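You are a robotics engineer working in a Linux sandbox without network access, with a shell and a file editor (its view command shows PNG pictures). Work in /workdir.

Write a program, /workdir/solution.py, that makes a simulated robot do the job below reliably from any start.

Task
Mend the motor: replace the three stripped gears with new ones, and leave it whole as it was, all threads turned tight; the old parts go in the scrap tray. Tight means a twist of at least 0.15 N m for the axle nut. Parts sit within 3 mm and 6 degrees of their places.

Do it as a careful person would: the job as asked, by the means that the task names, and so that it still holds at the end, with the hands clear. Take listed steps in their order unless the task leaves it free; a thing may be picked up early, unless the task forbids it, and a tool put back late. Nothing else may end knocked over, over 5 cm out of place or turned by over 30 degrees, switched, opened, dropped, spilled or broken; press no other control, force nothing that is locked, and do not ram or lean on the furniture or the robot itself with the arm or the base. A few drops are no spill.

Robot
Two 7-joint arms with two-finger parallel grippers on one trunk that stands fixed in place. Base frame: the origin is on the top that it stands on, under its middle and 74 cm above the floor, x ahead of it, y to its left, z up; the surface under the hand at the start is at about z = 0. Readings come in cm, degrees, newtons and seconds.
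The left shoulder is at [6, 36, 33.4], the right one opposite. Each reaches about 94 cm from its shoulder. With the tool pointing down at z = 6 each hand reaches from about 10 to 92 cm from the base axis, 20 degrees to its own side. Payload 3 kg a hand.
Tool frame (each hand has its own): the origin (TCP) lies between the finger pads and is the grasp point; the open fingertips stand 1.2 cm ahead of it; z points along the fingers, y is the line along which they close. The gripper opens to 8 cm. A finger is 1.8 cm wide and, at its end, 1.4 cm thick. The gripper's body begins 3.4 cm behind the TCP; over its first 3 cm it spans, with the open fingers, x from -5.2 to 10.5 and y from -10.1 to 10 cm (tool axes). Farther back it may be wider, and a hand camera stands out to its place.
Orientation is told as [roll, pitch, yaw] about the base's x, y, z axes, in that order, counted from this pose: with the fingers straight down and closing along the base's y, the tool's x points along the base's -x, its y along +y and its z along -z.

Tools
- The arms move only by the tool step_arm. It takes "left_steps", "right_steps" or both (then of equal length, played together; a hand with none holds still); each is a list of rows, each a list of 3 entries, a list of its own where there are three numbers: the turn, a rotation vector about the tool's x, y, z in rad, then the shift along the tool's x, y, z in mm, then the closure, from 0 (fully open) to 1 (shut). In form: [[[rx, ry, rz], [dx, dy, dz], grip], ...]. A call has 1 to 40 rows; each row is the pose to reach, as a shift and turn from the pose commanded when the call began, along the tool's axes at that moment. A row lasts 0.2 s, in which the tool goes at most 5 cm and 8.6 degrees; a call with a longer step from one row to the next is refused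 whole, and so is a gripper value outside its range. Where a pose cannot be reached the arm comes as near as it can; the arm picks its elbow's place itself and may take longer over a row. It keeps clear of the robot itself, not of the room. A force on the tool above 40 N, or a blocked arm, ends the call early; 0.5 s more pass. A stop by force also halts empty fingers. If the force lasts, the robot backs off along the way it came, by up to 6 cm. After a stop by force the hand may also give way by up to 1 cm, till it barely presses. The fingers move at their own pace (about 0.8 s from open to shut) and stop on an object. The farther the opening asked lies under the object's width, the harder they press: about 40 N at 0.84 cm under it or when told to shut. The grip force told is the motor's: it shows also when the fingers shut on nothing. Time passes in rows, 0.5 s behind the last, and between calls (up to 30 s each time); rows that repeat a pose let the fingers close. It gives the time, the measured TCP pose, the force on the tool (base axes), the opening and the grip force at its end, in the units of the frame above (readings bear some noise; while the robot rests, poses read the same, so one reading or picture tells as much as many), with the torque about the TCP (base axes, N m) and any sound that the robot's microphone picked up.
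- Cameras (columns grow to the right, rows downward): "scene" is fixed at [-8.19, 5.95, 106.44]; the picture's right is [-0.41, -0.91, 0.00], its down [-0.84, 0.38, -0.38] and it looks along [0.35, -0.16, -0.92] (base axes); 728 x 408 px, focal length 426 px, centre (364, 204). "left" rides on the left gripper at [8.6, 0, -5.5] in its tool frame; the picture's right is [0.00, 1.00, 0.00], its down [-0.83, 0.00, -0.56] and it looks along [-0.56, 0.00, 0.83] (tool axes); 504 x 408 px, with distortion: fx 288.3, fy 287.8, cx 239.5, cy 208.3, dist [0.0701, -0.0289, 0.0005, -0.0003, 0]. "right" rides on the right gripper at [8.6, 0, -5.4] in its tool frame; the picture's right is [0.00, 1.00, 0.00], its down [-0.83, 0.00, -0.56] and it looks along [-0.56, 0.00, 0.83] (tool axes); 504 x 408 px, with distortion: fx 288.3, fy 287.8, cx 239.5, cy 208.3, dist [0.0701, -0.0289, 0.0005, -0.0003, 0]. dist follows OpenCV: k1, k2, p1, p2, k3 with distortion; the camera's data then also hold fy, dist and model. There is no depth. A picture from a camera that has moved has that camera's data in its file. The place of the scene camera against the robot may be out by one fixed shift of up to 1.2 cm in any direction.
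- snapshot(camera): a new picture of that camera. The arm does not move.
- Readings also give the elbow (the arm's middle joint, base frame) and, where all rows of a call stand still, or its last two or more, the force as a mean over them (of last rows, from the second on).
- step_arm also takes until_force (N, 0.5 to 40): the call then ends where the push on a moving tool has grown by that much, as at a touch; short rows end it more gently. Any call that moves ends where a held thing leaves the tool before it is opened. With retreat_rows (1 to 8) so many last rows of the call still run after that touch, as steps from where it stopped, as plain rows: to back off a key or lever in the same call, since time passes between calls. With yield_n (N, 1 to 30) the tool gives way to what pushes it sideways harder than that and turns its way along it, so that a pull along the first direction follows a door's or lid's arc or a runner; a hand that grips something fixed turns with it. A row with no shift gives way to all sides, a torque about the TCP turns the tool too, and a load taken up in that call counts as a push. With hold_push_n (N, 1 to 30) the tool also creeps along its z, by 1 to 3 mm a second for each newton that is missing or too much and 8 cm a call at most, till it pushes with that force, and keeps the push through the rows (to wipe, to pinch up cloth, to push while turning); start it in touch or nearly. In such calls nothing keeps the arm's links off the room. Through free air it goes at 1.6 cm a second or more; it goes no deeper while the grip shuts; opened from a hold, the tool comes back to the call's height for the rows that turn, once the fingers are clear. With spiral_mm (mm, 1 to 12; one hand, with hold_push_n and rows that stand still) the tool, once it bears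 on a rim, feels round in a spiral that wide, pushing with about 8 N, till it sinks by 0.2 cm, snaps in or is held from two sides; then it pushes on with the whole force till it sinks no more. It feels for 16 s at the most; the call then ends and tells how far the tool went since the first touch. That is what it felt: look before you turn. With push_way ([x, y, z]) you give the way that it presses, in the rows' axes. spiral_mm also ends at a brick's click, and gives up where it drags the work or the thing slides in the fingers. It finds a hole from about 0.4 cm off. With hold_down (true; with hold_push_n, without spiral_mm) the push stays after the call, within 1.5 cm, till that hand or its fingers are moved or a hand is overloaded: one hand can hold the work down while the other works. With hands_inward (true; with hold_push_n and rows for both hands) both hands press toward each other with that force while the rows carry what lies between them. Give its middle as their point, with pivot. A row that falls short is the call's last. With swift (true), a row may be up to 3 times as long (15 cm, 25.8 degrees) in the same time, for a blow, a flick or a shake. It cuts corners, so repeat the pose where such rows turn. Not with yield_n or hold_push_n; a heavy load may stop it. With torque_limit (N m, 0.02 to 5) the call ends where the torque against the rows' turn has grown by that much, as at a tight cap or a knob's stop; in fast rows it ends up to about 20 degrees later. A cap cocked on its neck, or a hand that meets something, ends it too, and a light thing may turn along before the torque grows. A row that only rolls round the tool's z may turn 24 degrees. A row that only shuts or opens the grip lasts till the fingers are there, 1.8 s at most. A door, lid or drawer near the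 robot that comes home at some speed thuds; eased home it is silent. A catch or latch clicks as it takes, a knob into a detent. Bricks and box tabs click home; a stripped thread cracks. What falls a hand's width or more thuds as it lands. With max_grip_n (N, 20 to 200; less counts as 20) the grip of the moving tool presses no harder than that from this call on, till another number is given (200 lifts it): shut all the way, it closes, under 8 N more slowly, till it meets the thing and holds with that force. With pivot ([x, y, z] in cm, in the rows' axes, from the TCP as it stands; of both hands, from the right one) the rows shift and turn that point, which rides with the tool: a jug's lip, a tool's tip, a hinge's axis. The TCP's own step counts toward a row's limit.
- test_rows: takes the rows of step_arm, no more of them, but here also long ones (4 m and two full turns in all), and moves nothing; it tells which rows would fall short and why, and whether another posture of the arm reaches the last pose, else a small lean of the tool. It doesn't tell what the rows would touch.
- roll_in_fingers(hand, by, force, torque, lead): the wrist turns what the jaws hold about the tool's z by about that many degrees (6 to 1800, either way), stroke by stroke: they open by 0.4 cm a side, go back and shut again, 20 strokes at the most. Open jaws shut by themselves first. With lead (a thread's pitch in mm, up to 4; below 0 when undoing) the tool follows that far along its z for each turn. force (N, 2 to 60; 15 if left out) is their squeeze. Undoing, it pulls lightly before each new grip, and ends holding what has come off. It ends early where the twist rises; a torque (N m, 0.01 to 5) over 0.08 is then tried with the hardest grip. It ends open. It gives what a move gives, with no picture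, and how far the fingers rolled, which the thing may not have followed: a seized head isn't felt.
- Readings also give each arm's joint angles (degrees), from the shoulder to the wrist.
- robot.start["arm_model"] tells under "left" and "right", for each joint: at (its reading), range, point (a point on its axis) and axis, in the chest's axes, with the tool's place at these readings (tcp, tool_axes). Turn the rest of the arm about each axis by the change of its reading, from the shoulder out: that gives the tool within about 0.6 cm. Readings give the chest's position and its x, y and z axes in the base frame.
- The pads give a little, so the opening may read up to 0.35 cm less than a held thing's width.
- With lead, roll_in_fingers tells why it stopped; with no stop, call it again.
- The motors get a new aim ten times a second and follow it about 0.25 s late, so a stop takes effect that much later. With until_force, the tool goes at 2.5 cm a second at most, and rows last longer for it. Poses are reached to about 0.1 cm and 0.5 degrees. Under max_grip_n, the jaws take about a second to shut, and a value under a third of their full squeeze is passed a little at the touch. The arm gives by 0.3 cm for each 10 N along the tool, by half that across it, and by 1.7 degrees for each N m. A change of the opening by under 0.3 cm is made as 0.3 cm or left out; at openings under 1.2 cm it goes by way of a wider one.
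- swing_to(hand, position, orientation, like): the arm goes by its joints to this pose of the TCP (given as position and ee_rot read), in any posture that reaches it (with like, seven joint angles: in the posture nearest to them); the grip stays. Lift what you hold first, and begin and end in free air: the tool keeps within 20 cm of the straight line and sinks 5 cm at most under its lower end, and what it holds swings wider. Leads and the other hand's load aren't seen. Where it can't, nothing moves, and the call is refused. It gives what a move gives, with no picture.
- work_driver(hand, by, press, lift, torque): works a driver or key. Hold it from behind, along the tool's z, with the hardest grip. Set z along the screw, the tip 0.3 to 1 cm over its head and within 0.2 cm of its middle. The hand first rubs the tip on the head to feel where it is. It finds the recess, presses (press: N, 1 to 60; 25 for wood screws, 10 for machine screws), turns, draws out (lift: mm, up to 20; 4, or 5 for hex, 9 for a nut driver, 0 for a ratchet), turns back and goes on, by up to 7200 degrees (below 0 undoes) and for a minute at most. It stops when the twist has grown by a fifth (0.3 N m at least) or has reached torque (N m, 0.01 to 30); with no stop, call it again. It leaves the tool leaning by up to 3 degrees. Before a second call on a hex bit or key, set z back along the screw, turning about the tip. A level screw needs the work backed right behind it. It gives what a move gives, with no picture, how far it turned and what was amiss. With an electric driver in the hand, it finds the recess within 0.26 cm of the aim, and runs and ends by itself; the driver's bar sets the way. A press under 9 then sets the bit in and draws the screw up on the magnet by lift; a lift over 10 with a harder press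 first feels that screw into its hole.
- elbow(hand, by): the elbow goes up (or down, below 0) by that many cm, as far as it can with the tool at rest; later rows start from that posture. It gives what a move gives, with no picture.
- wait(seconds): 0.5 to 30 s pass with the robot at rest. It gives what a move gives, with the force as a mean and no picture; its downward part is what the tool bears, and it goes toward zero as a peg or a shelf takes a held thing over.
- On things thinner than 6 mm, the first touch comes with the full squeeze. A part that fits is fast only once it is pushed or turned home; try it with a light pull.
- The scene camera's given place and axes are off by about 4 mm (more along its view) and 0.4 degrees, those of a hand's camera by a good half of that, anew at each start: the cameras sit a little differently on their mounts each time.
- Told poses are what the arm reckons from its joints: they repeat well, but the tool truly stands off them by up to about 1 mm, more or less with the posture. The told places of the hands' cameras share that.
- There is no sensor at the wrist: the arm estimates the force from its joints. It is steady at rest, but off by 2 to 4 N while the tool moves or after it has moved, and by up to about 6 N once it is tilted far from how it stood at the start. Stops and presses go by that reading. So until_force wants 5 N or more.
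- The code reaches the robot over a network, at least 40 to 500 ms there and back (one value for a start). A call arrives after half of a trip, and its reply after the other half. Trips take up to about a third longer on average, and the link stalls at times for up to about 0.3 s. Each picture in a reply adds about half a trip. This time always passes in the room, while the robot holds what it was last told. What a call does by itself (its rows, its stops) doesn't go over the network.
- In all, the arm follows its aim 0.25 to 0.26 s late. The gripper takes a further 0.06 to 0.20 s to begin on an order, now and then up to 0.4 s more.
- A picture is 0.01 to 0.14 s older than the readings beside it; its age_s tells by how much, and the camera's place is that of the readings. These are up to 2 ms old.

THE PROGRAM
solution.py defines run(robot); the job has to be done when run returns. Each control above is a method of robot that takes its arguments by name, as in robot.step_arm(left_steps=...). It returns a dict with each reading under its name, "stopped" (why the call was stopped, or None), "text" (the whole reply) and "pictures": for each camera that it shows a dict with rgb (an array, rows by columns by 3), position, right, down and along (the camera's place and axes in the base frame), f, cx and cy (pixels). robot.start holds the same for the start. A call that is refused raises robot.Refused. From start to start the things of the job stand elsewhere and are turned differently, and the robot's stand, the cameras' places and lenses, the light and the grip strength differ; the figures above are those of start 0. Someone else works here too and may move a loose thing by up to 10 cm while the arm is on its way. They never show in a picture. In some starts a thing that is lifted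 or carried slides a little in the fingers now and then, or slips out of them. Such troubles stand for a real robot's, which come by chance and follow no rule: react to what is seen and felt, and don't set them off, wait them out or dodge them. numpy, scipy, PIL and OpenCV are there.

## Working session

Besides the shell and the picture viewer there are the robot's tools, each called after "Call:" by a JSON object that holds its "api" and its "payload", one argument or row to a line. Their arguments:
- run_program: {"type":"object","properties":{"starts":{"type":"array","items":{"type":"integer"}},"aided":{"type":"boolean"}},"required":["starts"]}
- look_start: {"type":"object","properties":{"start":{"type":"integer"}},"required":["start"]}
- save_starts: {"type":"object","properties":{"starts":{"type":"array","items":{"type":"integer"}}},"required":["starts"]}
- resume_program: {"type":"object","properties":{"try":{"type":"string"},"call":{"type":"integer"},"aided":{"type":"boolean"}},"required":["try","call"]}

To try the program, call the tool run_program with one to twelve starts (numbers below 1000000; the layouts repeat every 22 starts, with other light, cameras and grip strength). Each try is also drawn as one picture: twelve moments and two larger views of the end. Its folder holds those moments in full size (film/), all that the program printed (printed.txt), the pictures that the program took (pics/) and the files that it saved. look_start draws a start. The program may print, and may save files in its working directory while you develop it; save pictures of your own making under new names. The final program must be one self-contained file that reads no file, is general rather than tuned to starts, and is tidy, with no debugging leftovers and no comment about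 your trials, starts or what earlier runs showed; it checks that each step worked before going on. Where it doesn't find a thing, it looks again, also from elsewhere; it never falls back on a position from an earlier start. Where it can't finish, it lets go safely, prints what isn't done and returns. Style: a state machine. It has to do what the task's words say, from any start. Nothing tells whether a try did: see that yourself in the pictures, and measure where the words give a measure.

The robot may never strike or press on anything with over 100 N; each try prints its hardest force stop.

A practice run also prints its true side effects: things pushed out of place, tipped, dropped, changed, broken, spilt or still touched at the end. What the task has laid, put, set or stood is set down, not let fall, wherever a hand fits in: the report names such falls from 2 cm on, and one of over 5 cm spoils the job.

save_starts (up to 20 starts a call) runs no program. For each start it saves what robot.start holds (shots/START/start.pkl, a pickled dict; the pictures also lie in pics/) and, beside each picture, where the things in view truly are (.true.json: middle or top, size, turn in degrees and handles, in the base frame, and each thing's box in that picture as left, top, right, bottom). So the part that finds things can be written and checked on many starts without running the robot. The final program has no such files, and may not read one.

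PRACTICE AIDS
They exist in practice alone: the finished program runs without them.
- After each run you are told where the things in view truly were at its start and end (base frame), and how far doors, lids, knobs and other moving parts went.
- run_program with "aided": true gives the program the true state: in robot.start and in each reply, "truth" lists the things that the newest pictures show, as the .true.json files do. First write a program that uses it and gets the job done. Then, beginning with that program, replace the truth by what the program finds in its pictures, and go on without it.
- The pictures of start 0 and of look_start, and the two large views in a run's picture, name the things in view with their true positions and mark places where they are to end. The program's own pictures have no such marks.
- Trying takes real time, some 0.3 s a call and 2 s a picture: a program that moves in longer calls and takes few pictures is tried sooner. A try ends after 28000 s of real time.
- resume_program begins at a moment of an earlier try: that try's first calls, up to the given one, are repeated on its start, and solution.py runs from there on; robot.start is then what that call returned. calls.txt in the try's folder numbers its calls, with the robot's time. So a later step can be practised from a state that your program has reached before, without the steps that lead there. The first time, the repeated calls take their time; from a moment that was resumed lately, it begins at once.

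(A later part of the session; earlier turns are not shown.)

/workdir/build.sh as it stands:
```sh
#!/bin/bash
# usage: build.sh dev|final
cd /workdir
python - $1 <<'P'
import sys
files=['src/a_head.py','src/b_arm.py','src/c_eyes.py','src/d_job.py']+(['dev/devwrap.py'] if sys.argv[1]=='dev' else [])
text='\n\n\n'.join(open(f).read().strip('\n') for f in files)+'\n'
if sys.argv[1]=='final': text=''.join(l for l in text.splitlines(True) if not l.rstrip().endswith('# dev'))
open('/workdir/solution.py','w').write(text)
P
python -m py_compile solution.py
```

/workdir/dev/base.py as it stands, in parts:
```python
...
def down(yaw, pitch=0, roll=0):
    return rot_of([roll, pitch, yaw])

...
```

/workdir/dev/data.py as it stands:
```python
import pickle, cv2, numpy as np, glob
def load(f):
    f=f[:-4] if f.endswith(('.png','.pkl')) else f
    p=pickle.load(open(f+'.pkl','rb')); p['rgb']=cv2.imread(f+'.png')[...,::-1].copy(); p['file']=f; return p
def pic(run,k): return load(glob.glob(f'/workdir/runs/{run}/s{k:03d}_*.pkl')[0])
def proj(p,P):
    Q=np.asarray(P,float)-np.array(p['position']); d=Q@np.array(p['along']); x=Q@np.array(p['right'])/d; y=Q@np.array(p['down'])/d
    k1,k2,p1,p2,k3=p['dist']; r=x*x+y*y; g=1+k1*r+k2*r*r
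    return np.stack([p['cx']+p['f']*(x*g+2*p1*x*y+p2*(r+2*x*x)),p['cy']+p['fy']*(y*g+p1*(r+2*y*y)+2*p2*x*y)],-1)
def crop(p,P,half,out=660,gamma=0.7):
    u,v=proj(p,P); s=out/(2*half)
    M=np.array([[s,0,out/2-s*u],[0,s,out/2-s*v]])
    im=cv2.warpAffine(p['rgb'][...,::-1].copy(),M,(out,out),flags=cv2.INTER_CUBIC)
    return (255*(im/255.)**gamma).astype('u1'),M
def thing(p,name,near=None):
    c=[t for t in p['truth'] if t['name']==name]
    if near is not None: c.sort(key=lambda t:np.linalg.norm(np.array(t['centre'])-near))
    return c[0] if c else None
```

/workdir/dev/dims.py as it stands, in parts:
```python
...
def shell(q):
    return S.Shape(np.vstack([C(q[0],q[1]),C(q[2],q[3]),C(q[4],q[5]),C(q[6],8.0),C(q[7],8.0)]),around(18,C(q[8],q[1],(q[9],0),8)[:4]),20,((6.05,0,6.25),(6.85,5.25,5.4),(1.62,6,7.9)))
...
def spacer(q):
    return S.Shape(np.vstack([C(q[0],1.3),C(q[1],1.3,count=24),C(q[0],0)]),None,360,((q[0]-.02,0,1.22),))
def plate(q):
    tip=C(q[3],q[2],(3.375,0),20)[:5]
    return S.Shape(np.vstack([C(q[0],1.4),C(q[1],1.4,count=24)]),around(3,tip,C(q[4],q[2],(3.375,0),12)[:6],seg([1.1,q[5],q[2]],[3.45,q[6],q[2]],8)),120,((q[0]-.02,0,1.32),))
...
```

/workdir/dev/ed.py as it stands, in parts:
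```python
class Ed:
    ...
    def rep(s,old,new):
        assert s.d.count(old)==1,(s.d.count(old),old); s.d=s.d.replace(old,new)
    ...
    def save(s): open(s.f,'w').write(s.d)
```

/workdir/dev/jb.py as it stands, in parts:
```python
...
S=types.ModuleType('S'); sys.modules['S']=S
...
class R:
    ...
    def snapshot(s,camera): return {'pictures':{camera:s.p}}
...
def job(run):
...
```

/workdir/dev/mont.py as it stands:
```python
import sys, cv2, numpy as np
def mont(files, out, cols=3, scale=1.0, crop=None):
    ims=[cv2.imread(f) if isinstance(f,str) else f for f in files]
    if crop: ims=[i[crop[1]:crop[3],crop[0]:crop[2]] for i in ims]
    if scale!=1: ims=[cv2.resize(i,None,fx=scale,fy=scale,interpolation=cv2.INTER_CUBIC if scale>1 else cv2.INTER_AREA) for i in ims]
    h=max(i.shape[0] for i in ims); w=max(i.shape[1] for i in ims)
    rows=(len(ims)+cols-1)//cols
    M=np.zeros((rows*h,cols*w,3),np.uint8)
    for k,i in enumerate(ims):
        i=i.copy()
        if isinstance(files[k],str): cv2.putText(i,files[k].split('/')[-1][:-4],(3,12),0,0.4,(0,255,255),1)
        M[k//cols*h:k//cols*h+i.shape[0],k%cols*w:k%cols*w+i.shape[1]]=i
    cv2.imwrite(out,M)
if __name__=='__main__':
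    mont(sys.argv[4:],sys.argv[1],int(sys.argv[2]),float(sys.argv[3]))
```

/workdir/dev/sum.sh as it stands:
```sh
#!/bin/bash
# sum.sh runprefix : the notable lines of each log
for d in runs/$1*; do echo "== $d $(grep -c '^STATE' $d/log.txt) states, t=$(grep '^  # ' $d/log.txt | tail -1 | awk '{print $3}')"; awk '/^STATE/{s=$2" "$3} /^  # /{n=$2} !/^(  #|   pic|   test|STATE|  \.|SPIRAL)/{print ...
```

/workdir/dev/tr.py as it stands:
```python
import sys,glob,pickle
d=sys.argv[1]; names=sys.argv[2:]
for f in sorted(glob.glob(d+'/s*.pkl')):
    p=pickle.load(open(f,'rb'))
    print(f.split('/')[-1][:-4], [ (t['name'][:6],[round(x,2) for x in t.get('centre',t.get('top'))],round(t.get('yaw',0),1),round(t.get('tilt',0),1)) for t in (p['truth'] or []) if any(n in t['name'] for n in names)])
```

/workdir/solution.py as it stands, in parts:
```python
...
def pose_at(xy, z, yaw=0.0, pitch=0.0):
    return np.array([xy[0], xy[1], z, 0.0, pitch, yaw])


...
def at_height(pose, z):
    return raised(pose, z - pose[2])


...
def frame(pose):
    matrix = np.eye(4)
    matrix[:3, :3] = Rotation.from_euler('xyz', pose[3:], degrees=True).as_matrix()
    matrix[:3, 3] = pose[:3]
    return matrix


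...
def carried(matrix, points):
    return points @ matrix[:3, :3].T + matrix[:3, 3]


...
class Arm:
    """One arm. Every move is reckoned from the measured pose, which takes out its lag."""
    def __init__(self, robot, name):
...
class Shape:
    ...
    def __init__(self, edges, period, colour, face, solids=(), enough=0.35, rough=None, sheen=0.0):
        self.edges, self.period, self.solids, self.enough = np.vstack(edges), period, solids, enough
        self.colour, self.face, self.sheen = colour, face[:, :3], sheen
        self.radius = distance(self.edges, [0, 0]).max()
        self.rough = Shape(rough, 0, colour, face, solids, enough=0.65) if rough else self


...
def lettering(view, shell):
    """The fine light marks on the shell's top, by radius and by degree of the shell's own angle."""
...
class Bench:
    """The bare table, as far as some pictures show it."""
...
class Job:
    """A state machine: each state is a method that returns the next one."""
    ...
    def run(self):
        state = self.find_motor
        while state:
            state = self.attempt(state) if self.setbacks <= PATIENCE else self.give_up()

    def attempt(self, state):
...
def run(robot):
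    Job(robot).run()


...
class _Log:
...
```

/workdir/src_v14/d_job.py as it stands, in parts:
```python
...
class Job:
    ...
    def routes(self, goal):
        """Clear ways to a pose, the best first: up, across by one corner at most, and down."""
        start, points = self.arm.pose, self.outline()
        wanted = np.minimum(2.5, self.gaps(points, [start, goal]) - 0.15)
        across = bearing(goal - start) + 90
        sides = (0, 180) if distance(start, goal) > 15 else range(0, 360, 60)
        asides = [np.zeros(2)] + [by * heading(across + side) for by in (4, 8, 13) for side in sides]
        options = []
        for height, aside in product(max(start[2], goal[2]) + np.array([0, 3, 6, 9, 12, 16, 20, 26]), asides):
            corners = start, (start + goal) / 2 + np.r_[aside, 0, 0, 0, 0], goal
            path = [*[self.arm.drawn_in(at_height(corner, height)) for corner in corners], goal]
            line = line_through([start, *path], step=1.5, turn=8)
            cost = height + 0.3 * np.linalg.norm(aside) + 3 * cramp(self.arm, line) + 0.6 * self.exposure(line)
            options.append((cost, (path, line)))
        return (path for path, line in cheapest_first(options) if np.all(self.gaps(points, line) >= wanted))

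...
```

```bash
cd /workdir/dev && sed -n 324,329p ../runs/057_start469/calls.txt && cat > mk469.py <<'E'
from jb import *
import base64,zlib,subprocess
j=job('057_start469')
gl=[l for l in open('/workdir/runs/057_start469/log.txt') if 'GEARING' in l][-1]; pl=np.array(re.findall(r'\[([^]]*)\]',gl)[0].split(),float)
d=dict(axle=j.axle,mount=j.arm.mount,leaflet=j.leaflet,tray=j.tray,pegs=j.pegs,map=j.bench.map.astype('f2'),edge=j.bench.far_edge,home=j.shell.home,let=j.lettering.astype('f2'),greys=j.arm.greys,plate=pl)
blob=base64.b64encode(zlib.compress(pickle.dumps(d))).decode()
subprocess.run(['/workdir/build.sh','dev'])
open('/workdir/solution.py','a').write('''
import base64, zlib
def _run(robot):
    d=_pk.loads(zlib.decompress(base64.b64decode("%s")))
    a=robot._r.snapshot(camera='left'); b=robot._r.snapshot(camera='right'); st=dict(robot.start); st['pictures']={**a['pictures'],**b['pictures']}; robot.start=st
    j=Job(robot); j.axle,j.arm.mount,j.leaflet,j.tray,j.pegs=d['axle'],d['mount'],d['leaflet'],d['tray'],d['pegs']
    j.bench=Bench.__new__(Bench); j.bench.map=d['map'].astype(float); j.bench.far_edge=d['edge']; j.surveyed=True; j.lettering=d['let'].astype(float); j.arm.greys=d['greys']
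    for p in (j.nut,j.spacer,j.shell): p.in_motor=False; p.home=at_height(d['home'],p.kind.seat)
    j.nut.pose=pose_at([24.1,2],0,-77); j.spacer.pose=pose_at([36.1,22],0); j.plate.home=j.plate.pose=pose_at(j.axle,9.6,d['plate'][5])
    j.shell.fallen=True; j.shell.pose=pose_at(j.axle,20); j.moves=[(j.shell,j.fit)]; j.unchecked=[]
    state=j.search
    j.sweep=lambda near, f=j.sweep: islice(f(near), 2)
    while state: state=j.attempt(state) if j.setbacks<=6 else None
_Log.__init__.__defaults__=None
_init=_Log.__init__
def _i(self,robot):
    class F: start={'pictures':{'scene':{'rgb':np.zeros(3)}}}; Refused=robot.Refused
    _init(self,F); self._r=robot; self.start=robot.start; self.last=dict(robot.start)
_Log.__init__=_i
''' % blob)
E
python3 mk469.py
```

```text
324 711.4 s test_rows
325 716.4 s step_arm
326 718.4 s step_arm
327 718.5 s snapshot
328 719.8 s step_arm
329 720.0 s test_rows
```

Call:
{"api": "resume_program", "payload": {
  "try": "057_start469",
  "call": 328,
  "aided": true
}}

```text
start 469: the program ran to its end; ended at 1156 s after 229 calls; force stops 0; side effects: none; picture: runs/058_start469/film.png
truly, at the start (base frame, cm): planet gear middle [27.0, -22.8, 2.9], turned -100.0 degrees; planet gear middle [25.7, -30.2, 2.9], turned -69.0 degrees; planet gear middle [24.4, -37.6, 2.9], turned -38.0 degrees; hub shell middle [15.0, -8.0, 9.0], turned -90.0 degrees; axle nut middle [15.0, -8.0, 14.9], turned -90.0 degrees; mot scrap top [18.2, 17.6, 0.4], turned -115.0 degrees; hub motor leaflet middle [43.8, -6.0, 13.3], turned -91.0 degrees; yellow lead middle [38.2, -57.6, 0.3]; green lead middle [30.3, -57.5, 0.3]; white lead middle [45.9, -56.0, 0.3]; yellow plug middle [36.1, -67.1, 0.6], turned 0.0 degrees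; green plug middle [32.3, -67.1, 0.6], turned 0.0 degrees; yellow plug middle [40.1, -67.1, 0.6], turned 0.0 degrees; white plug middle [43.9, -65.6, 0.6], turned 0.0 degrees; green plug middle [28.3, -67.1, 0.6], turned 0.0 degrees; white plug middle [47.9, -65.6, 0.6], turned 0.0 degrees
truly, at the end (base frame, cm): hub shell middle [15.0, -8.0, 9.0], turned -90.0 degrees; axle spacer middle [36.1, 22.0, 0.7], turned -40.0 degrees; axle nut middle [24.1, 2.0, 0.6], turned -77.0 degrees; stripped gear middle [18.4, 15.0, 1.0], turned -30.0 degrees; stripped gear middle [15.2, 11.4, 1.0], turned -120.0 degrees; stripped gear middle [21.5, 21.4, 1.0], turned -50.0 degrees; mot scrap top [18.2, 17.6, 0.4], turned -115.0 degrees; hub motor core middle [15.0, -8.0, 8.0], turned -90.0 degrees; hub motor leaflet middle [43.8, -6.0, 13.3], turned -91.0 degrees; gear board middle [25.7, -30.2, 1.5], turned -100.0 degrees; scrap tray middle [18.2, 17.6, 1.5], turned -115.0 degrees
SPIRAL hub shell [ 0.03 -0.03  0.    0.19  0.2  -0.02]
check_seat: it does not sit in its place
```

```bash
cd /workdir; bash dev/sum.sh 058_start469 150; grep -E "STATE|SEAT|EXAMINE|HELD|FIT" runs/058_start469/log.txt | cut -c1-150 | head -70; python3 dev/tr.py runs/058_start469 'hub shell' | cut -c1-100 | uniq -f1
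```

```text
== runs/058_start469 49 states, t=1155.7
  [22 search hub] FOUND [ 15.    -7.42   8.36 -24.86  29.01  27.64]
  [39 set_aside hub] TUMBLED IN HAND 0.552102078161177 [43.39 30.64  5.78 17.47 -1.65 86.5 ]
  [63 fit hub] AGAIN hub shell [-0.04  0.06 -0.01  0.01  0.28 -0.16]
  [64 fit hub] AGAIN hub shell [-0.04  0.06 -0.01  0.01  0.28 -0.16]
  [80 check_seat hub] check_seat: it does not sit in its place
  [94 carry hub] TUMBLED IN HAND 0.6676408811033298 [15.22 -7.78 17.89 -0.52  0.18 10.11]
  [101 fit hub] AGAIN hub shell [ 0.01  0.05  0.   -0.22  0.29  0.01]
  [102 fit hub] AGAIN hub shell [ 0.    0.04 -0.01  0.08 -0.21  0.01]
  [118 check_seat hub] check_seat: it does not sit in its place
  [137 fit hub] AGAIN hub shell [-0.02 -0.02  0.02 -0.28  0.12  0.09]
  [138 fit hub] AGAIN hub shell [-0.03 -0.    0.01 -0.38  0.12  0.09]
  [154 check_seat hub] check_seat: it does not sit in its place
  [173 fit hub] AGAIN hub shell [-0.02  0.03  0.05 -0.29  0.16 -0.03]
  [174 fit hub] AGAIN hub shell [-0.03  0.05  0.03  0.21  0.06 -0.03]
  [190 check_seat hub] check_seat: it does not sit in its place
  [209 fit hub] AGAIN hub shell [-0.06  0.02  0.01  0.19  0.2  -0.02]
  [210 fit hub] AGAIN hub shell [ 0.03 -0.03  0.    0.19  0.2  -0.02]
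  [226 check_seat hub] check_seat: it does not sit in its place
  [226 check_seat hub] real seconds 511
STATE search hub shell
  . EXAMINE [14.98 -7.99 11.9 ] 0.36074629023990695 [ 15.    -7.42   8.36  32.8  -19.27 188.45]
STATE reach_for_loose_part hub shell
STATE grasp hub shell
STATE lift hub shell
STATE carry hub shell
STATE set_aside hub shell
  . HELD [  0.06  -0.    -7.96  -0.26  -0.09 142.78] [-2.53  0.05 -8.17 17.28 -1.53 94.91]
STATE next_move hub shell
STATE reach_for_loose_part hub shell
STATE grasp hub shell
STATE lift hub shell
STATE carry hub shell
  . HELD [  0.04   0.    -7.93  -0.26   0.04 159.97] [  0.01   0.07  -7.92  -0.26   0.03 159.94]
STATE fit hub shell
  . HELD [  0.01   0.07  -7.92  -0.26   0.03 159.94] [  0.     0.07  -7.92  -0.24   0.04 160.05]
  . FIT hub shell [ 0.26  0.15 -0.01  0.21 -0.22  0.04]
STATE check_seat hub shell
  . SEAT hub shell [ 0.01 -0.02 -0.39 -0.01  0.03  0.49]
  . SEAT hub shell [ 0.02  0.   -0.47 -0.02  0.01  0.43]
  . SEAT hub shell [ 0.01 -0.02 -0.44  0.01  0.04  0.43]
  . SEAT hub shell [ 0.02  0.02 -0.52 -0.03 -0.03  0.45]
STATE recover hub shell
STATE resume hub shell
STATE next_move hub shell
STATE reach_into_motor hub shell
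STATE grasp hub shell
STATE lift hub shell
STATE carry hub shell
  . HELD [  0.04  -0.01  -8.13   0.09   0.11 130.66] [ -0.19   0.06  -7.64  -0.45   0.26 130.21]
STATE fit hub shell
  . HELD [ -0.19   0.06  -7.64  -0.45   0.26 130.21] [ -0.19   0.03  -7.64  -0.44   0.27 130.22]
  . FIT hub shell [ 0.16  0.28  0.    0.18 -0.41  0.01]
STATE check_seat hub shell
  . SEAT hub shell [ 0.03 -0.02 -0.39 -0.02 -0.01 -0.06]
  . SEAT hub shell [ 0.04  0.01 -0.41 -0.03  0.01  0.03]
  . SEAT hub shell [ 0.02 -0.06 -0.46  0.01  0.04  0.03]
  . SEAT hub shell [ 0.01  0.02 -0.4  -0.04 -0.03  0.02]
STATE recover hub shell
STATE resume hub shell
STATE next_move hub shell
STATE reach_into_motor hub shell
STATE grasp hub shell
STATE lift hub shell
STATE carry hub shell
  . HELD [ -0.01   0.01  -8.    -0.05  -0.04 130.13] [ -0.25   0.04  -7.62  -0.39   0.31 130.07]
STATE fit hub shell
  . HELD [ -0.25   0.04  -7.62  -0.39   0.31 130.07] [ -0.26   0.05  -7.62  -0.38   0.3  130.2 ]
  . FIT hub shell [ 0.19  0.26  0.04 -0.28 -0.08  0.19]
STATE check_seat hub shell
  . SEAT hub shell [ 0.03 -0.02 -0.43 -0.02 -0.   -0.03]
  . SEAT hub shell [ 0.04  0.01 -0.42 -0.04  0.01  0.09]
  . SEAT hub shell [ 0.01 -0.04 -0.45  0.    0.05  0.1 ]
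  . SEAT hub shell [ 0.03  0.03 -0.42 -0.05 -0.04  0.06]
STATE recover hub shell
STATE resume hub shell
STATE next_move hub shell
STATE reach_into_motor hub shell
STATE grasp hub shell
STATE lift hub shell
STATE carry hub shell
  . HELD [ -0.08  -0.02  -8.05   0.15   0.04 129.97] [ -0.27   0.03  -7.63  -0.35   0.28 129.93]
STATE fit hub shell
  . HELD [ -0.27   0.03  -7.63  -0.35   0.28 129.93] [ -0.29   0.03  -7.63  -0.34   0.27 129.88]
  . FIT hub shell [ 0.17  0.24  0.03 -0.09 -0.34 -0.03]
STATE check_seat hub shell
  . SEAT hub shell [ 0.03 -0.02 -0.39 -0.02 -0.    0.01]
  . SEAT hub shell [ 0.02  0.   -0.44 -0.03  0.01  0.06]
  . SEAT hub shell [ 0.02 -0.05 -0.42  0.    0.05  0.12]
  . SEAT hub shell [ 0.03  0.03 -0.44 -0.04 -0.03  0.07]
s000_search_hub [('hub sh', [16.0, -5.3, 11.6], -81.0, 38)]
s006_set_aside_hub [('hub sh', [44.9, 30.4, 9.6], 8.0, 18)]
s007_set_aside_hub [('hub sh', [46.4, 30.1, 4.0], 6.0, 0)]
s009_carry_hub [('hub sh', [46.4, 30.1, 9.0], 6.0, 0)]
s010_fit_hub [('hub sh', [14.8, -8.1, 21.7], -90.0, 1)]
s011_check_seat_hub [('hub sh', [15.0, -8.0, 9.0], -89.0, 0)]
s016_carry_hub [('hub sh', [15.0, -8.0, 21.9], -90.0, 0)]
s017_fit_hub [('hub sh', [14.8, -8.3, 21.7], -90.0, 1)]
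s018_check_seat_hub [('hub sh', [15.0, -8.0, 9.0], -90.0, 0)]
s023_carry_hub [('hub sh', [15.0, -7.9, 21.7], -90.0, 0)]
s024_fit_hub [('hub sh', [14.9, -8.3, 21.7], -90.0, 1)]
s025_check_seat_hub [('hub sh', [15.0, -8.0, 9.0], -90.0, 0)]
s030_carry_hub [('hub sh', [15.0, -8.0, 21.8], -90.0, 0)]
s031_fit_hub [('hub sh', [14.8, -8.3, 21.7], -90.0, 1)]
s032_check_seat_hub [('hub sh', [15.0, -8.0, 9.0], -90.0, 0)]
s037_carry_hub [('hub sh', [15.1, -8.0, 21.9], -90.0, 0)]
s038_fit_hub [('hub sh', [14.8, -8.3, 21.7], -90.0, 0)]
s039_check_seat_hub [('hub sh', [15.0, -8.0, 9.0], -90.0, 0)]
```

```bash
cd /workdir && grep -E "SEAT|FIT" runs/057_start469/log.txt | cut -c1-90; cd dev; python3 - <<'E'
from jb import *
st=pickle.load(open('/workdir/shots/469/start.pkl','rb')); r=R(); r.start=st
print('camera place from the start', S.Arm(r,'left').camera_place)
j=job('057_start469'); print('mount',j.arm.mount, 'mean of later pictures', j.arm.camera_place)
import json
f=sorted(glob.glob('/workdir/runs/058_start469/pics/*_left.json')); f=[x for x in f if int(x.split('/')[-1][:3])>340][0]
print(f,json.load(open(f))['position'], S.carried(np.linalg.inv(S.frame(np.array([14.95,-8.11,28.23,0.1,0.1,-149.6]))),np.array(json.load(open(f))['position'])))
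E
cd ..; rm -rf src_v16; cp -r src src_v16; ./build.sh final; cp solution.py dev/final_v16.py; awk 'length>135' solution.py
```

```text
  . FIT new gear [ 0.01 -0.    0.01 -0.22 -0.21 -0.13]
  . SEAT new gear [-0.    0.02 -0.03  0.   -0.   -0.36]
  . FIT new gear [-0.    0.02  0.   -0.29 -0.01 -0.07]
  . SEAT new gear [-0.02 -0.01 -0.03  0.   -0.    0.35]
  . FIT new gear [-0.02 -0.03  0.04 -0.14  0.18 -0.39]
  . SEAT new gear [-0.01  0.01  0.05 -0.   -0.   -0.3 ]
  . FIT retaining plate [-0.03 -0.02 -0.01  0.01  0.2  -0.13]
  . SEAT retaining plate [-0.   -0.03  0.   -0.01 -0.01  0.87]
camera place from the start [-8.4  -0.01  5.51]
mount [ 0.05 -0.2   0.04 -0.27  0.11  0.03] mean of later pictures [-8.55  0.    5.5 ]
/workdir/runs/058_start469/pics/361_left.json [22.44, -3.77, 33.76] [-8.67  0.06  5.51]
        """Clear ways to a pose, the best first: up (straight, or aslant out of a tight place), across by one corner at most, and down."""
```

```bash
cd /workdir && python3 - <<'E'
import sys; sys.path.insert(0,'dev')
from ed import Ed
e=Ed('d_job.py')
e.rep('''"""Clear ways to a pose, the best first: up (straight, or aslant out of a tight place), across by one corner at most, and down."""''','''"""Clear ways to a pose, the best first: up, across by one corner at most, and down.
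        Going up aslant gets the hand out of a tight place."""''')
e.save()
E
rm -rf src_v16; cp -r src src_v16; ./build.sh final; cp solution.py dev/final_v16.py; grep -n "# dev\|open(\|pickle\|truth" solution.py
```

```text
1257:    def in_the_open(self, kind, point):
1265:        return lowest > -0.6 and not inside and not (lowest > 0.7 and self.in_the_open(kind, middle))
1307:        alone = self.in_the_open(kind, middle)
1471:                if looks >= (3 if self.in_the_open(part.kind, point) else 1):
```

Call:
{"api": "run_program", "payload": {
  "starts": [474,475,476,477,478,479,480,481,482,483,484,485]
}}

```text
start 474: the program ran to its end; ended at 948 s after 374 calls; force stops 1, the hardest at 40 N; side effects: none; picture: runs/059_start474/film.png
truly, at the start (base frame, cm): planet gear middle [25.3, -13.2, 2.9], turned -115.0 degrees; planet gear middle [22.1, -20.0, 2.9], turned -84.0 degrees; planet gear middle [18.9, -26.7, 2.9], turned -53.0 degrees; hub shell middle [15.0, 2.0, 9.0], turned -90.0 degrees; axle nut middle [15.0, 2.0, 14.9], turned -90.0 degrees; mot scrap top [22.1, 25.6, 0.4], turned -116.0 degrees; hub motor leaflet middle [45.1, 2.6, 13.3], turned -93.0 degrees
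truly, at the end (base frame, cm): hub shell middle [15.0, 2.0, 9.0], turned -90.0 degrees; axle nut middle [15.0, 2.0, 14.9], turned 73.0 degrees; stripped gear middle [22.7, 22.8, 1.0], turned -30.0 degrees; stripped gear middle [27.2, 28.2, 1.0], turned -31.0 degrees; stripped gear middle [21.2, 28.6, 1.0], turned -21.0 degrees; mot scrap top [22.1, 25.6, 0.4], turned -116.0 degrees; scrap tray middle [22.1, 25.6, 1.5], turned -116.0 degrees; hub motor core middle [15.0, 2.0, 8.0], turned -90.0 degrees; hub motor leaflet middle [45.1, 2.6, 13.3], turned -93.0 degrees; gear board middle [22.2, -20.0, 1.5], turned -115.0 degrees
The motor is mended.

start 475: the program ran to its end; ended at 1020 s after 426 calls; force stops 0; side effects: none; picture: runs/059_start475/film.png
truly, at the start (base frame, cm): planet gear middle [27.0, -25.4, 2.9], turned -108.0 degrees; planet gear middle [24.7, -32.5, 2.9], turned -77.0 degrees; planet gear middle [22.3, -39.6, 2.9], turned -46.0 degrees; hub shell middle [15.0, -8.0, 9.0], turned -90.0 degrees; axle nut middle [15.0, -8.0, 14.9], turned -90.0 degrees; mot scrap top [20.0, 13.9, 0.4], turned -104.0 degrees; hub motor leaflet middle [44.7, -7.0, 13.3], turned -86.0 degrees; gear board middle [24.7, -32.5, 1.5], turned -108.0 degrees
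truly, at the end (base frame, cm): hub shell middle [15.0, -8.0, 9.0], turned -90.0 degrees; axle nut middle [15.0, -8.0, 14.9], turned -110.0 degrees; stripped gear middle [22.7, 11.0, 1.0], turned -15.0 degrees; stripped gear middle [18.3, 7.4, 1.0], turned -105.0 degrees; stripped gear middle [18.5, 16.8, 1.0], turned -20.0 degrees; mot scrap top [20.0, 13.9, 0.4], turned -104.0 degrees; hub motor core middle [15.0, -8.0, 8.0], turned -90.0 degrees; scrap tray middle [20.0, 13.9, 1.5], turned -104.0 degrees; hub motor leaflet middle [44.7, -7.0, 13.3], turned -86.0 degrees
fit: the part has left the fingers
The motor is mended.

start 476: the program ran to its end; ended at 1055 s after 495 calls; force stops 0; side effects: none; picture: runs/059_start476/film.png
truly, at the start (base frame, cm): planet gear middle [26.3, -21.5, 2.9], turned -103.0 degrees; planet gear middle [24.6, -28.8, 2.9], turned -72.0 degrees; hub shell middle [15.0, -8.0, 9.0], turned -90.0 degrees; axle nut middle [15.0, -8.0, 14.9], turned -90.0 degrees; mot scrap top [22.8, 16.9, 0.4], turned -92.0 degrees; hub motor leaflet middle [43.8, -4.6, 13.3], turned -89.0 degrees; white lead middle [45.9, -56.0, 0.3]; yellow lead middle [38.2, -57.6, 0.3]
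truly, at the end (base frame, cm): hub shell middle [15.0, -8.0, 9.0], turned -90.0 degrees; axle nut middle [15.0, -8.0, 14.9], turned -49.0 degrees; stripped gear middle [22.8, 10.0, 1.0], turned -90.0 degrees; stripped gear middle [26.3, 16.7, 1.0], turned 0.0 degrees; stripped gear middle [21.0, 19.3, 1.0], turned -5.0 degrees; mot scrap top [22.8, 16.9, 0.4], turned -92.0 degrees; scrap tray middle [22.8, 16.9, 1.5], turned -92.0 degrees; hub motor core middle [15.0, -8.0, 8.0], turned -90.0 degrees; hub motor leaflet middle [43.8, -4.6, 13.3], turned -89.0 degrees; yellow t-shirt middle [33.1, 44.1, 3.5], its own corners (two of the hem, then the upper outer ends) [[27.1, 41.7, 0.1], [32.2, 46.4, 0.1], [43.9, 43.1, 0.1], [35.6, 40.2, 0.1]], the middle of its top edge [34.7, 41.9, 7.6], 17% lying open
survey: new gears not found
survey: new gears not found
survey: new gears not found
survey: new gears not found
survey: new gears not found
survey: new gears not found
survey: new gears not found
survey: new gears not found
survey: new gears not found
survey: new gears not found
survey: new gears not found
The motor is mended.

start 477: the program ran to its end; ended at 947 s after 357 calls; force stops 0; side effects: none; picture: runs/059_start477/film.png
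truly, at the start (base frame, cm): planet gear middle [23.2, -14.5, 2.9], turned -88.0 degrees; planet gear middle [23.5, -22.0, 2.9], turned -57.0 degrees; planet gear middle [23.7, -29.5, 2.9], turned -26.0 degrees; hub shell middle [15.0, 2.0, 9.0], turned -90.0 degrees; axle nut middle [15.0, 2.0, 14.9], turned -90.0 degrees; mot scrap top [23.5, 27.6, 0.4], turned -98.0 degrees; hub motor leaflet middle [44.0, 3.9, 13.3], turned -87.0 degrees
truly, at the end (base frame, cm): hub shell middle [15.0, 2.0, 9.0], turned -91.0 degrees; axle nut middle [15.0, 2.0, 14.9], turned 69.0 degrees; stripped gear middle [24.7, 25.2, 1.0], turned -15.0 degrees; stripped gear middle [27.4, 31.8, 1.0], turned -15.0 degrees; stripped gear middle [22.6, 21.7, 1.0], turned -80.0 degrees; mot scrap top [23.5, 27.6, 0.4], turned -98.0 degrees; scrap tray middle [23.5, 27.6, 1.5], turned -98.0 degrees; hub motor core middle [15.0, 2.0, 8.0], turned -90.0 degrees; hub motor leaflet middle [44.0, 3.9, 13.3], turned -87.0 degrees; yellow t-shirt middle [33.1, 54.1, 3.5], its own corners (two of the hem, then the upper outer ends) [[27.1, 51.7, 0.1], [32.2, 56.4, 0.1], [43.9, 53.1, 0.1], [35.6, 50.2, 0.1]], the middle of its top edge [34.7, 51.9, 7.6], 17% lying open
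The motor is mended.

start 478: the program ran to its end; ended at 982 s after 412 calls; force stops 0; side effects: none; picture: runs/059_start478/film.png
truly, at the start (base frame, cm): planet gear middle [23.4, -20.8, 2.9], turned -97.0 degrees; planet gear middle [22.4, -28.2, 2.9], turned -66.0 degrees; planet gear middle [21.5, -35.7, 2.9], turned -35.0 degrees; hub shell middle [15.0, -8.0, 9.0], turned -90.0 degrees; axle nut middle [15.0, -8.0, 14.9], turned -90.0 degrees; mot scrap top [21.7, 16.3, 0.4], turned -70.0 degrees; hub motor leaflet middle [45.3, -7.8, 13.3], turned -86.0 degrees
truly, at the end (base frame, cm): hub shell middle [15.0, -8.0, 9.0], turned -90.0 degrees; axle spacer middle [15.0, -8.0, 13.6], turned -178.0 degrees; axle nut middle [15.0, -8.0, 14.9], turned -49.0 degrees; stripped gear middle [24.1, 9.9, 1.0], turned -75.0 degrees; stripped gear middle [21.8, 16.8, 1.0], turned -90.0 degrees; stripped gear middle [24.1, 10.0, 2.2], turned -64.0 degrees; mot scrap top [21.7, 16.3, 0.4], turned -70.0 degrees; hub motor core middle [15.0, -8.0, 8.0], turned -90.0 degrees; scrap tray middle [21.7, 16.3, 1.5], turned -70.0 degrees; hub motor leaflet middle [45.3, -7.8, 13.3], turned -86.0 degrees; gear board middle [22.4, -28.2, 1.5], turned -97.0 degrees
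scrap: the tray is not seen in its place
scrap: something lies in the way
The motor is mended.

start 479: the program ran to its end; ended at 880 s after 358 calls; force stops 0; side effects: none; picture: runs/059_start479/film.png
truly, at the start (base frame, cm): planet gear middle [22.8, -24.4, 2.9], turned -84.0 degrees; planet gear middle [23.6, -31.8, 2.9], turned -53.0 degrees; hub shell middle [15.0, -8.0, 9.0], turned -90.0 degrees; axle nut middle [15.0, -8.0, 14.9], turned -90.0 degrees; mot scrap top [18.6, 15.3, 0.4], turned -96.0 degrees; hub motor leaflet middle [45.2, -6.9, 13.3], turned -87.0 degrees; yellow lead middle [38.2, -57.6, 0.3]; white lead middle [45.9, -56.0, 0.3]; green lead middle [30.3, -57.5, 0.3]; white plug middle [43.9, -65.6, 0.6], turned 0.0 degrees; yellow plug middle [36.1, -67.1, 0.6], turned 0.0 degrees; yellow plug middle [40.1, -67.1, 0.6], turned 0.0 degrees; gear board middle [23.6, -31.8, 1.5], turned -84.0 degrees; green plug middle [32.3, -67.1, 0.6], turned 0.0 degrees; white plug middle [47.9, -65.6, 0.6], turned 0.0 degrees; green plug middle [28.3, -67.1, 0.6], turned 0.0 degrees
truly, at the end (base frame, cm): hub shell middle [15.0, -8.0, 9.0], turned -90.0 degrees; axle nut middle [15.0, -8.0, 14.9], turned -108.0 degrees; stripped gear middle [17.7, 8.5, 1.0], turned -90.0 degrees; stripped gear middle [18.6, 17.6, 1.0], turned -30.0 degrees; stripped gear middle [21.2, 12.7, 1.0], turned 11.0 degrees; mot scrap top [18.6, 15.3, 0.4], turned -96.0 degrees; scrap tray middle [18.6, 15.3, 1.5], turned -96.0 degrees; hub motor core middle [15.0, -8.0, 8.0], turned -90.0 degrees; hub motor leaflet middle [45.2, -6.9, 13.3], turned -87.0 degrees
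The motor is mended.

start 480: the program ran to its end; ended at 911 s after 365 calls; force stops 0; side effects: none; picture: runs/059_start480/film.png
truly, at the start (base frame, cm): planet gear middle [25.7, -24.9, 2.9], turned -90.0 degrees; planet gear middle [25.6, -32.4, 2.9], turned -59.0 degrees; planet gear middle [25.6, -39.9, 2.9], turned -28.0 degrees; hub shell middle [15.0, -8.0, 9.0], turned -90.0 degrees; axle nut middle [15.0, -8.0, 14.9], turned -90.0 degrees; mot scrap top [24.2, 14.8, 0.4], turned -80.0 degrees; hub motor leaflet middle [44.5, -5.8, 13.3], turned -87.0 degrees
truly, at the end (base frame, cm): hub shell middle [15.0, -8.0, 9.0], turned -90.0 degrees; axle spacer middle [15.0, -8.0, 13.6], turned -49.0 degrees; axle nut middle [15.0, -8.0, 14.9], turned -106.0 degrees; stripped gear middle [26.1, 12.8, 1.0], turned 0.0 degrees; stripped gear middle [25.2, 7.9, 1.0], turned -75.0 degrees; stripped gear middle [23.7, 17.2, 1.0], turned -50.0 degrees; mot scrap top [24.2, 14.8, 0.4], turned -80.0 degrees; scrap tray middle [24.2, 14.8, 1.5], turned -80.0 degrees; hub motor core middle [15.0, -8.0, 8.0], turned -90.0 degrees; hub motor leaflet middle [44.5, -5.8, 13.3], turned -87.0 degrees; yellow t-shirt middle [33.1, 44.1, 3.5], its own corners (two of the hem, then the upper outer ends) [[27.1, 41.7, 0.1], [32.2, 46.4, 0.1], [43.9, 43.1, 0.1], [35.5, 40.3, 0.1]], the middle of its top edge [34.7, 41.9, 7.6], 17% lying open
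The motor is mended.

start 481: the program ran to its end; ended at 1095 s after 407 calls; force stops 0; side effects: none; picture: runs/059_start481/film.png
truly, at the start (base frame, cm): planet gear middle [25.0, -22.9, 2.9], turned -88.0 degrees; planet gear middle [25.2, -30.4, 2.9], turned -57.0 degrees; planet gear middle [25.5, -37.9, 2.9], turned -26.0 degrees; hub shell middle [15.0, -8.0, 9.0], turned -90.0 degrees; axle nut middle [15.0, -8.0, 14.9], turned -90.0 degrees; mot scrap top [19.4, 16.0, 0.4], turned -109.0 degrees; hub motor leaflet middle [45.3, -7.0, 13.3], turned -96.0 degrees; gear board middle [25.2, -30.4, 1.5], turned -88.0 degrees; yellow lead middle [38.2, -57.6, 0.3]; white lead middle [45.9, -56.0, 0.3]; green lead middle [30.3, -57.5, 0.3]
truly, at the end (base frame, cm): hub shell middle [15.0, -8.0, 9.0], turned -90.0 degrees; axle nut middle [15.0, -8.0, 14.9], turned -49.0 degrees; stripped gear middle [20.4, 13.1, 1.0], turned -15.0 degrees; stripped gear middle [16.9, 9.1, 1.0], turned -105.0 degrees; stripped gear middle [19.7, 18.5, 1.0], turned -34.0 degrees; mot scrap top [19.4, 16.0, 0.4], turned -109.0 degrees; scrap tray middle [19.4, 16.0, 1.5], turned -109.0 degrees; hub motor core middle [15.0, -8.0, 8.0], turned -90.0 degrees; hub motor leaflet middle [45.3, -7.0, 13.3], turned -96.0 degrees
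lift: the part has left the fingers
The motor is mended.

start 482: the program ran to its end; ended at 940 s after 409 calls; force stops 0; side effects: none; picture: runs/059_start482/film.png
truly, at the start (base frame, cm): planet gear middle [22.3, -13.9, 2.9], turned -98.0 degrees; planet gear middle [21.3, -21.3, 2.9], turned -67.0 degrees; planet gear middle [20.3, -28.7, 2.9], turned -36.0 degrees; hub shell middle [15.0, 2.0, 9.0], turned -90.0 degrees; axle nut middle [15.0, 2.0, 14.9], turned -90.0 degrees; mot scrap top [24.0, 25.9, 0.4], turned -94.0 degrees; hub motor leaflet middle [42.8, 4.1, 13.3], turned -90.0 degrees; white lead middle [45.9, -46.0, 0.3]; yellow lead middle [38.2, -47.6, 0.3]; gear board middle [21.3, -21.3, 1.5], turned -98.0 degrees; green lead middle [30.3, -47.5, 0.3]
truly, at the end (base frame, cm): hub shell middle [15.0, 2.0, 9.0], turned -90.0 degrees; axle nut middle [15.0, 2.0, 14.9], turned 71.0 degrees; stripped gear middle [25.4, 23.4, 1.0], turned 0.0 degrees; stripped gear middle [23.6, 19.3, 1.0], turned -91.0 degrees; stripped gear middle [27.2, 30.4, 1.0], turned -5.0 degrees; mot scrap top [24.0, 25.9, 0.4], turned -94.0 degrees; scrap tray middle [24.0, 25.9, 1.5], turned -94.0 degrees; hub motor core middle [15.0, 2.0, 8.0], turned -90.0 degrees; hub motor leaflet middle [42.8, 4.1, 13.3], turned -90.0 degrees; yellow t-shirt middle [33.1, 54.1, 3.5], its own corners (two of the hem, then the upper outer ends) [[27.1, 51.7, 0.1], [32.2, 56.4, 0.1], [43.9, 53.1, 0.1], [35.5, 50.3, 0.1]], the middle of its top edge [34.7, 51.9, 7.6], 17% lying open; gear board middle [21.3, -21.3, 1.5], turned -98.0 degrees
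lift: the part has left the fingers
set_aside: the part has left the fingers
The motor is mended.

start 483: the program ran to its end; ended at 912 s after 369 calls; force stops 0; side effects: none; picture: runs/059_start483/film.png
truly, at the start (base frame, cm): planet gear middle [23.9, -21.7, 2.9], turned -76.0 degrees; planet gear middle [25.6, -28.9, 2.9], turned -45.0 degrees; planet gear middle [27.4, -36.2, 2.9], turned -14.0 degrees; hub shell middle [15.0, -8.0, 9.0], turned -90.0 degrees; axle nut middle [15.0, -8.0, 14.9], turned -90.0 degrees; mot scrap top [24.0, 13.7, 0.4], turned -80.0 degrees; hub motor leaflet middle [43.9, -4.6, 13.3], turned -89.0 degrees; yellow lead middle [38.2, -57.6, 0.3]; green lead middle [30.3, -57.5, 0.3]; white lead middle [45.9, -56.0, 0.3]; yellow plug middle [36.1, -67.1, 0.6], turned 0.0 degrees; white plug middle [43.9, -65.6, 0.6], turned 0.0 degrees; yellow plug middle [40.1, -67.1, 0.6], turned 0.0 degrees; green plug middle [32.3, -67.1, 0.6], turned 0.0 degrees; blue lead middle [22.6, -57.6, 0.3]; white plug middle [47.9, -65.6, 0.6], turned 0.0 degrees
truly, at the end (base frame, cm): hub shell middle [15.0, -8.0, 9.0], turned -90.0 degrees; axle spacer middle [15.0, -8.0, 13.6], turned -102.0 degrees; axle nut middle [15.0, -8.0, 14.9], turned -50.0 degrees; stripped gear middle [26.4, 11.8, 1.0], turned 1.0 degrees; stripped gear middle [25.5, 7.1, 1.0], turned -75.0 degrees; stripped gear middle [23.8, 16.4, 1.0], turned -65.0 degrees; mot scrap top [24.0, 13.7, 0.4], turned -80.0 degrees; scrap tray middle [24.0, 13.7, 1.5], turned -80.0 degrees; hub motor leaflet middle [43.9, -4.6, 13.3], turned -89.0 degrees; hub motor core middle [15.0, -8.0, 8.0], turned -90.0 degrees; yellow t-shirt middle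 [33.1, 44.1, 3.5], its own corners (two of the hem, then the upper outer ends) [[27.1, 41.7, 0.1], [32.2, 46.4, 0.1], [43.9, 43.1, 0.1], [35.5, 40.3, 0.1]], the middle of its top edge [34.7, 41.9, 7.6], 17% lying open
The motor is mended.

start 484: the program ran to its end; ended at 955 s after 382 calls; force stops 0; side effects: none; picture: runs/059_start484/film.png
truly, at the start (base frame, cm): planet gear middle [25.6, -20.7, 2.9], turned -96.0 degrees; planet gear middle [24.8, -28.2, 2.9], turned -65.0 degrees; planet gear middle [24.0, -35.6, 2.9], turned -34.0 degrees; hub shell middle [15.0, -8.0, 9.0], turned -90.0 degrees; axle spacer middle [15.0, -8.0, 13.6], turned -90.0 degrees; axle nut middle [15.0, -8.0, 14.9], turned -90.0 degrees; hub motor leaflet middle [44.0, -8.0, 13.3], turned -90.0 degrees; yellow lead middle [38.2, -57.6, 0.3]; white lead middle [45.9, -56.0, 0.3]; green lead middle [30.3, -57.5, 0.3]; white plug middle [43.9, -65.6, 0.6], turned 0.0 degrees; yellow plug middle [40.1, -67.1, 0.6], turned 0.0 degrees; yellow plug middle [36.1, -67.1, 0.6], turned 0.0 degrees; white plug middle [47.9, -65.6, 0.6], turned 0.0 degrees; green plug middle [32.3, -67.1, 0.6], turned 0.0 degrees
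truly, at the end (base frame, cm): hub shell middle [15.0, -8.0, 9.0], turned -90.0 degrees; axle spacer middle [15.0, -8.0, 13.6], turned -49.0 degrees; axle nut middle [15.0, -8.0, 14.9], turned -110.0 degrees; stripped gear middle [24.8, 12.3, 1.0], turned -89.0 degrees; stripped gear middle [23.0, 19.3, 1.0], turned -90.0 degrees; stripped gear middle [24.8, 12.5, 2.2], turned -80.0 degrees; mot scrap top [23.6, 16.8, 0.4], turned -75.0 degrees; scrap tray middle [23.6, 16.8, 1.5], turned -75.0 degrees; hub motor core middle [15.0, -8.0, 8.0], turned -90.0 degrees; hub motor leaflet middle [44.0, -8.0, 13.3], turned -90.0 degrees; yellow t-shirt middle [33.1, 44.1, 3.5], its own corners (two of the hem, then the upper outer ends) [[27.1, 41.7, 0.1], [32.2, 46.4, 0.1], [43.9, 43.1, 0.1], [35.5, 40.3, 0.1]], the middle of its top edge [34.7, 41.9, 7.6], 17% lying open; gear board middle [24.8, -28.2, 1.5], turned -96.0 degrees
scrap: something lies in the way
The motor is mended.

start 485: the program ran to its end; ended at 940 s after 383 calls; force stops 0; side effects: none; picture: runs/059_start485/film.png
truly, at the start (base frame, cm): planet gear middle [27.3, -22.9, 2.9], turned -106.0 degrees; planet gear middle [25.2, -30.1, 2.9], turned -75.0 degrees; planet gear middle [23.1, -37.4, 2.9], turned -44.0 degrees; hub shell middle [15.0, -8.0, 9.0], turned -90.0 degrees; axle nut middle [15.0, -8.0, 14.9], turned -90.0 degrees; mot scrap top [21.4, 12.5, 0.4], turned -94.0 degrees; hub motor leaflet middle [44.4, -8.1, 13.3], turned -89.0 degrees; yellow lead middle [38.2, -57.6, 0.3]; white lead middle [45.9, -56.0, 0.3]; green lead middle [30.3, -57.5, 0.3]
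truly, at the end (base frame, cm): hub shell middle [15.0, -8.0, 9.0], turned -90.0 degrees; axle spacer middle [15.0, -8.0, 13.6], turned -174.0 degrees; axle nut middle [15.0, -8.0, 14.9], turned -107.0 degrees; stripped gear middle [23.0, 10.1, 1.0], turned -180.0 degrees; stripped gear middle [21.0, 5.7, 1.0], turned -90.0 degrees; stripped gear middle [21.5, 15.1, 1.0], turned -50.0 degrees; mot scrap top [21.4, 12.5, 0.4], turned -94.0 degrees; scrap tray middle [21.4, 12.5, 1.5], turned -94.0 degrees; hub motor core middle [15.0, -8.0, 8.0], turned -90.0 degrees; hub motor leaflet middle [44.4, -8.1, 13.3], turned -89.0 degrees
fit: the part has left the fingers
The motor is mended.
```

```bash
cd /workdir; ls runs/059_start476/pics/*_left.png | head -45 | xargs -n1 basename | tr '\n' ' '; python3 dev/mont.py v/m.png 3 1.0 $(ls runs/059_start476/pics/*_left.png | sed -n '3,5p;36,38p')
```

```text
000_left.png 009_left.png 012_left.png 017_left.png 022_left.png 027_left.png 031_left.png 036_left.png 041_left.png 046_left.png 050_left.png 057_left.png 060_left.png 065_left.png 069_left.png 072_left.png 077_left.png 080_left.png 084_left.png 089_left.png 092_left.png 096_left.png 101_left.png 107_left.png 111_left.png 116_left.png 119_left.png 123_left.png 127_left.png 131_left.png 134_left.png 139_left.png 142_left.png 145_left.png 150_left.png 156_left.png 159_left.png 164_left.png 170_left.png 173_left.png 178_left.png 183_left.png 188_left.png 194_left.png 197_left.png 
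```

View /workdir/v/m.png

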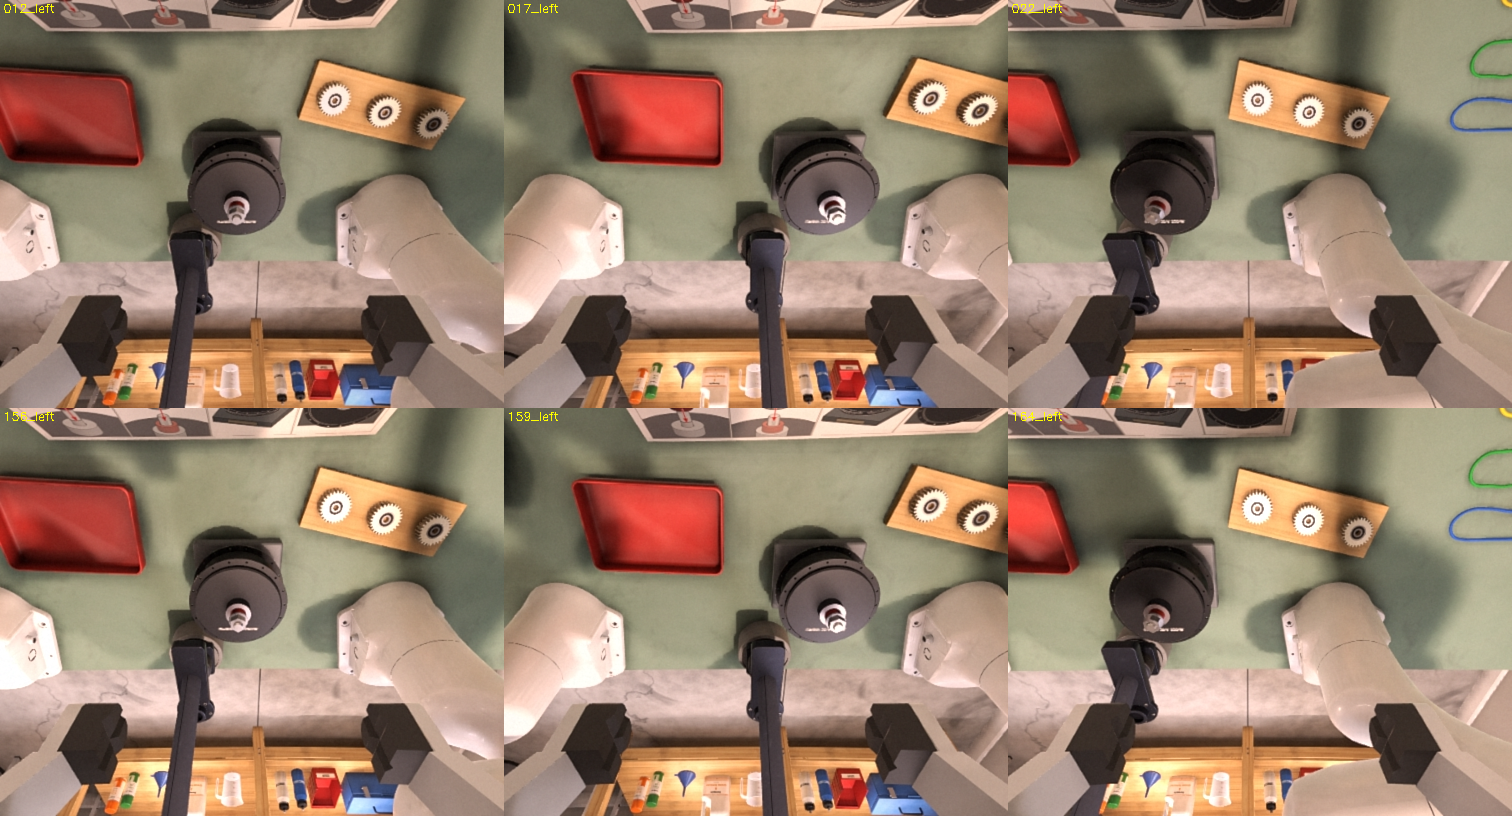

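Call:
{"api": "save_starts", "payload": {
  "starts": [476]
}}

```text
shots/476: start.pkl, pics/000_scene.true.json, pics/000_right.true.json, pics/000_left.true.json
```

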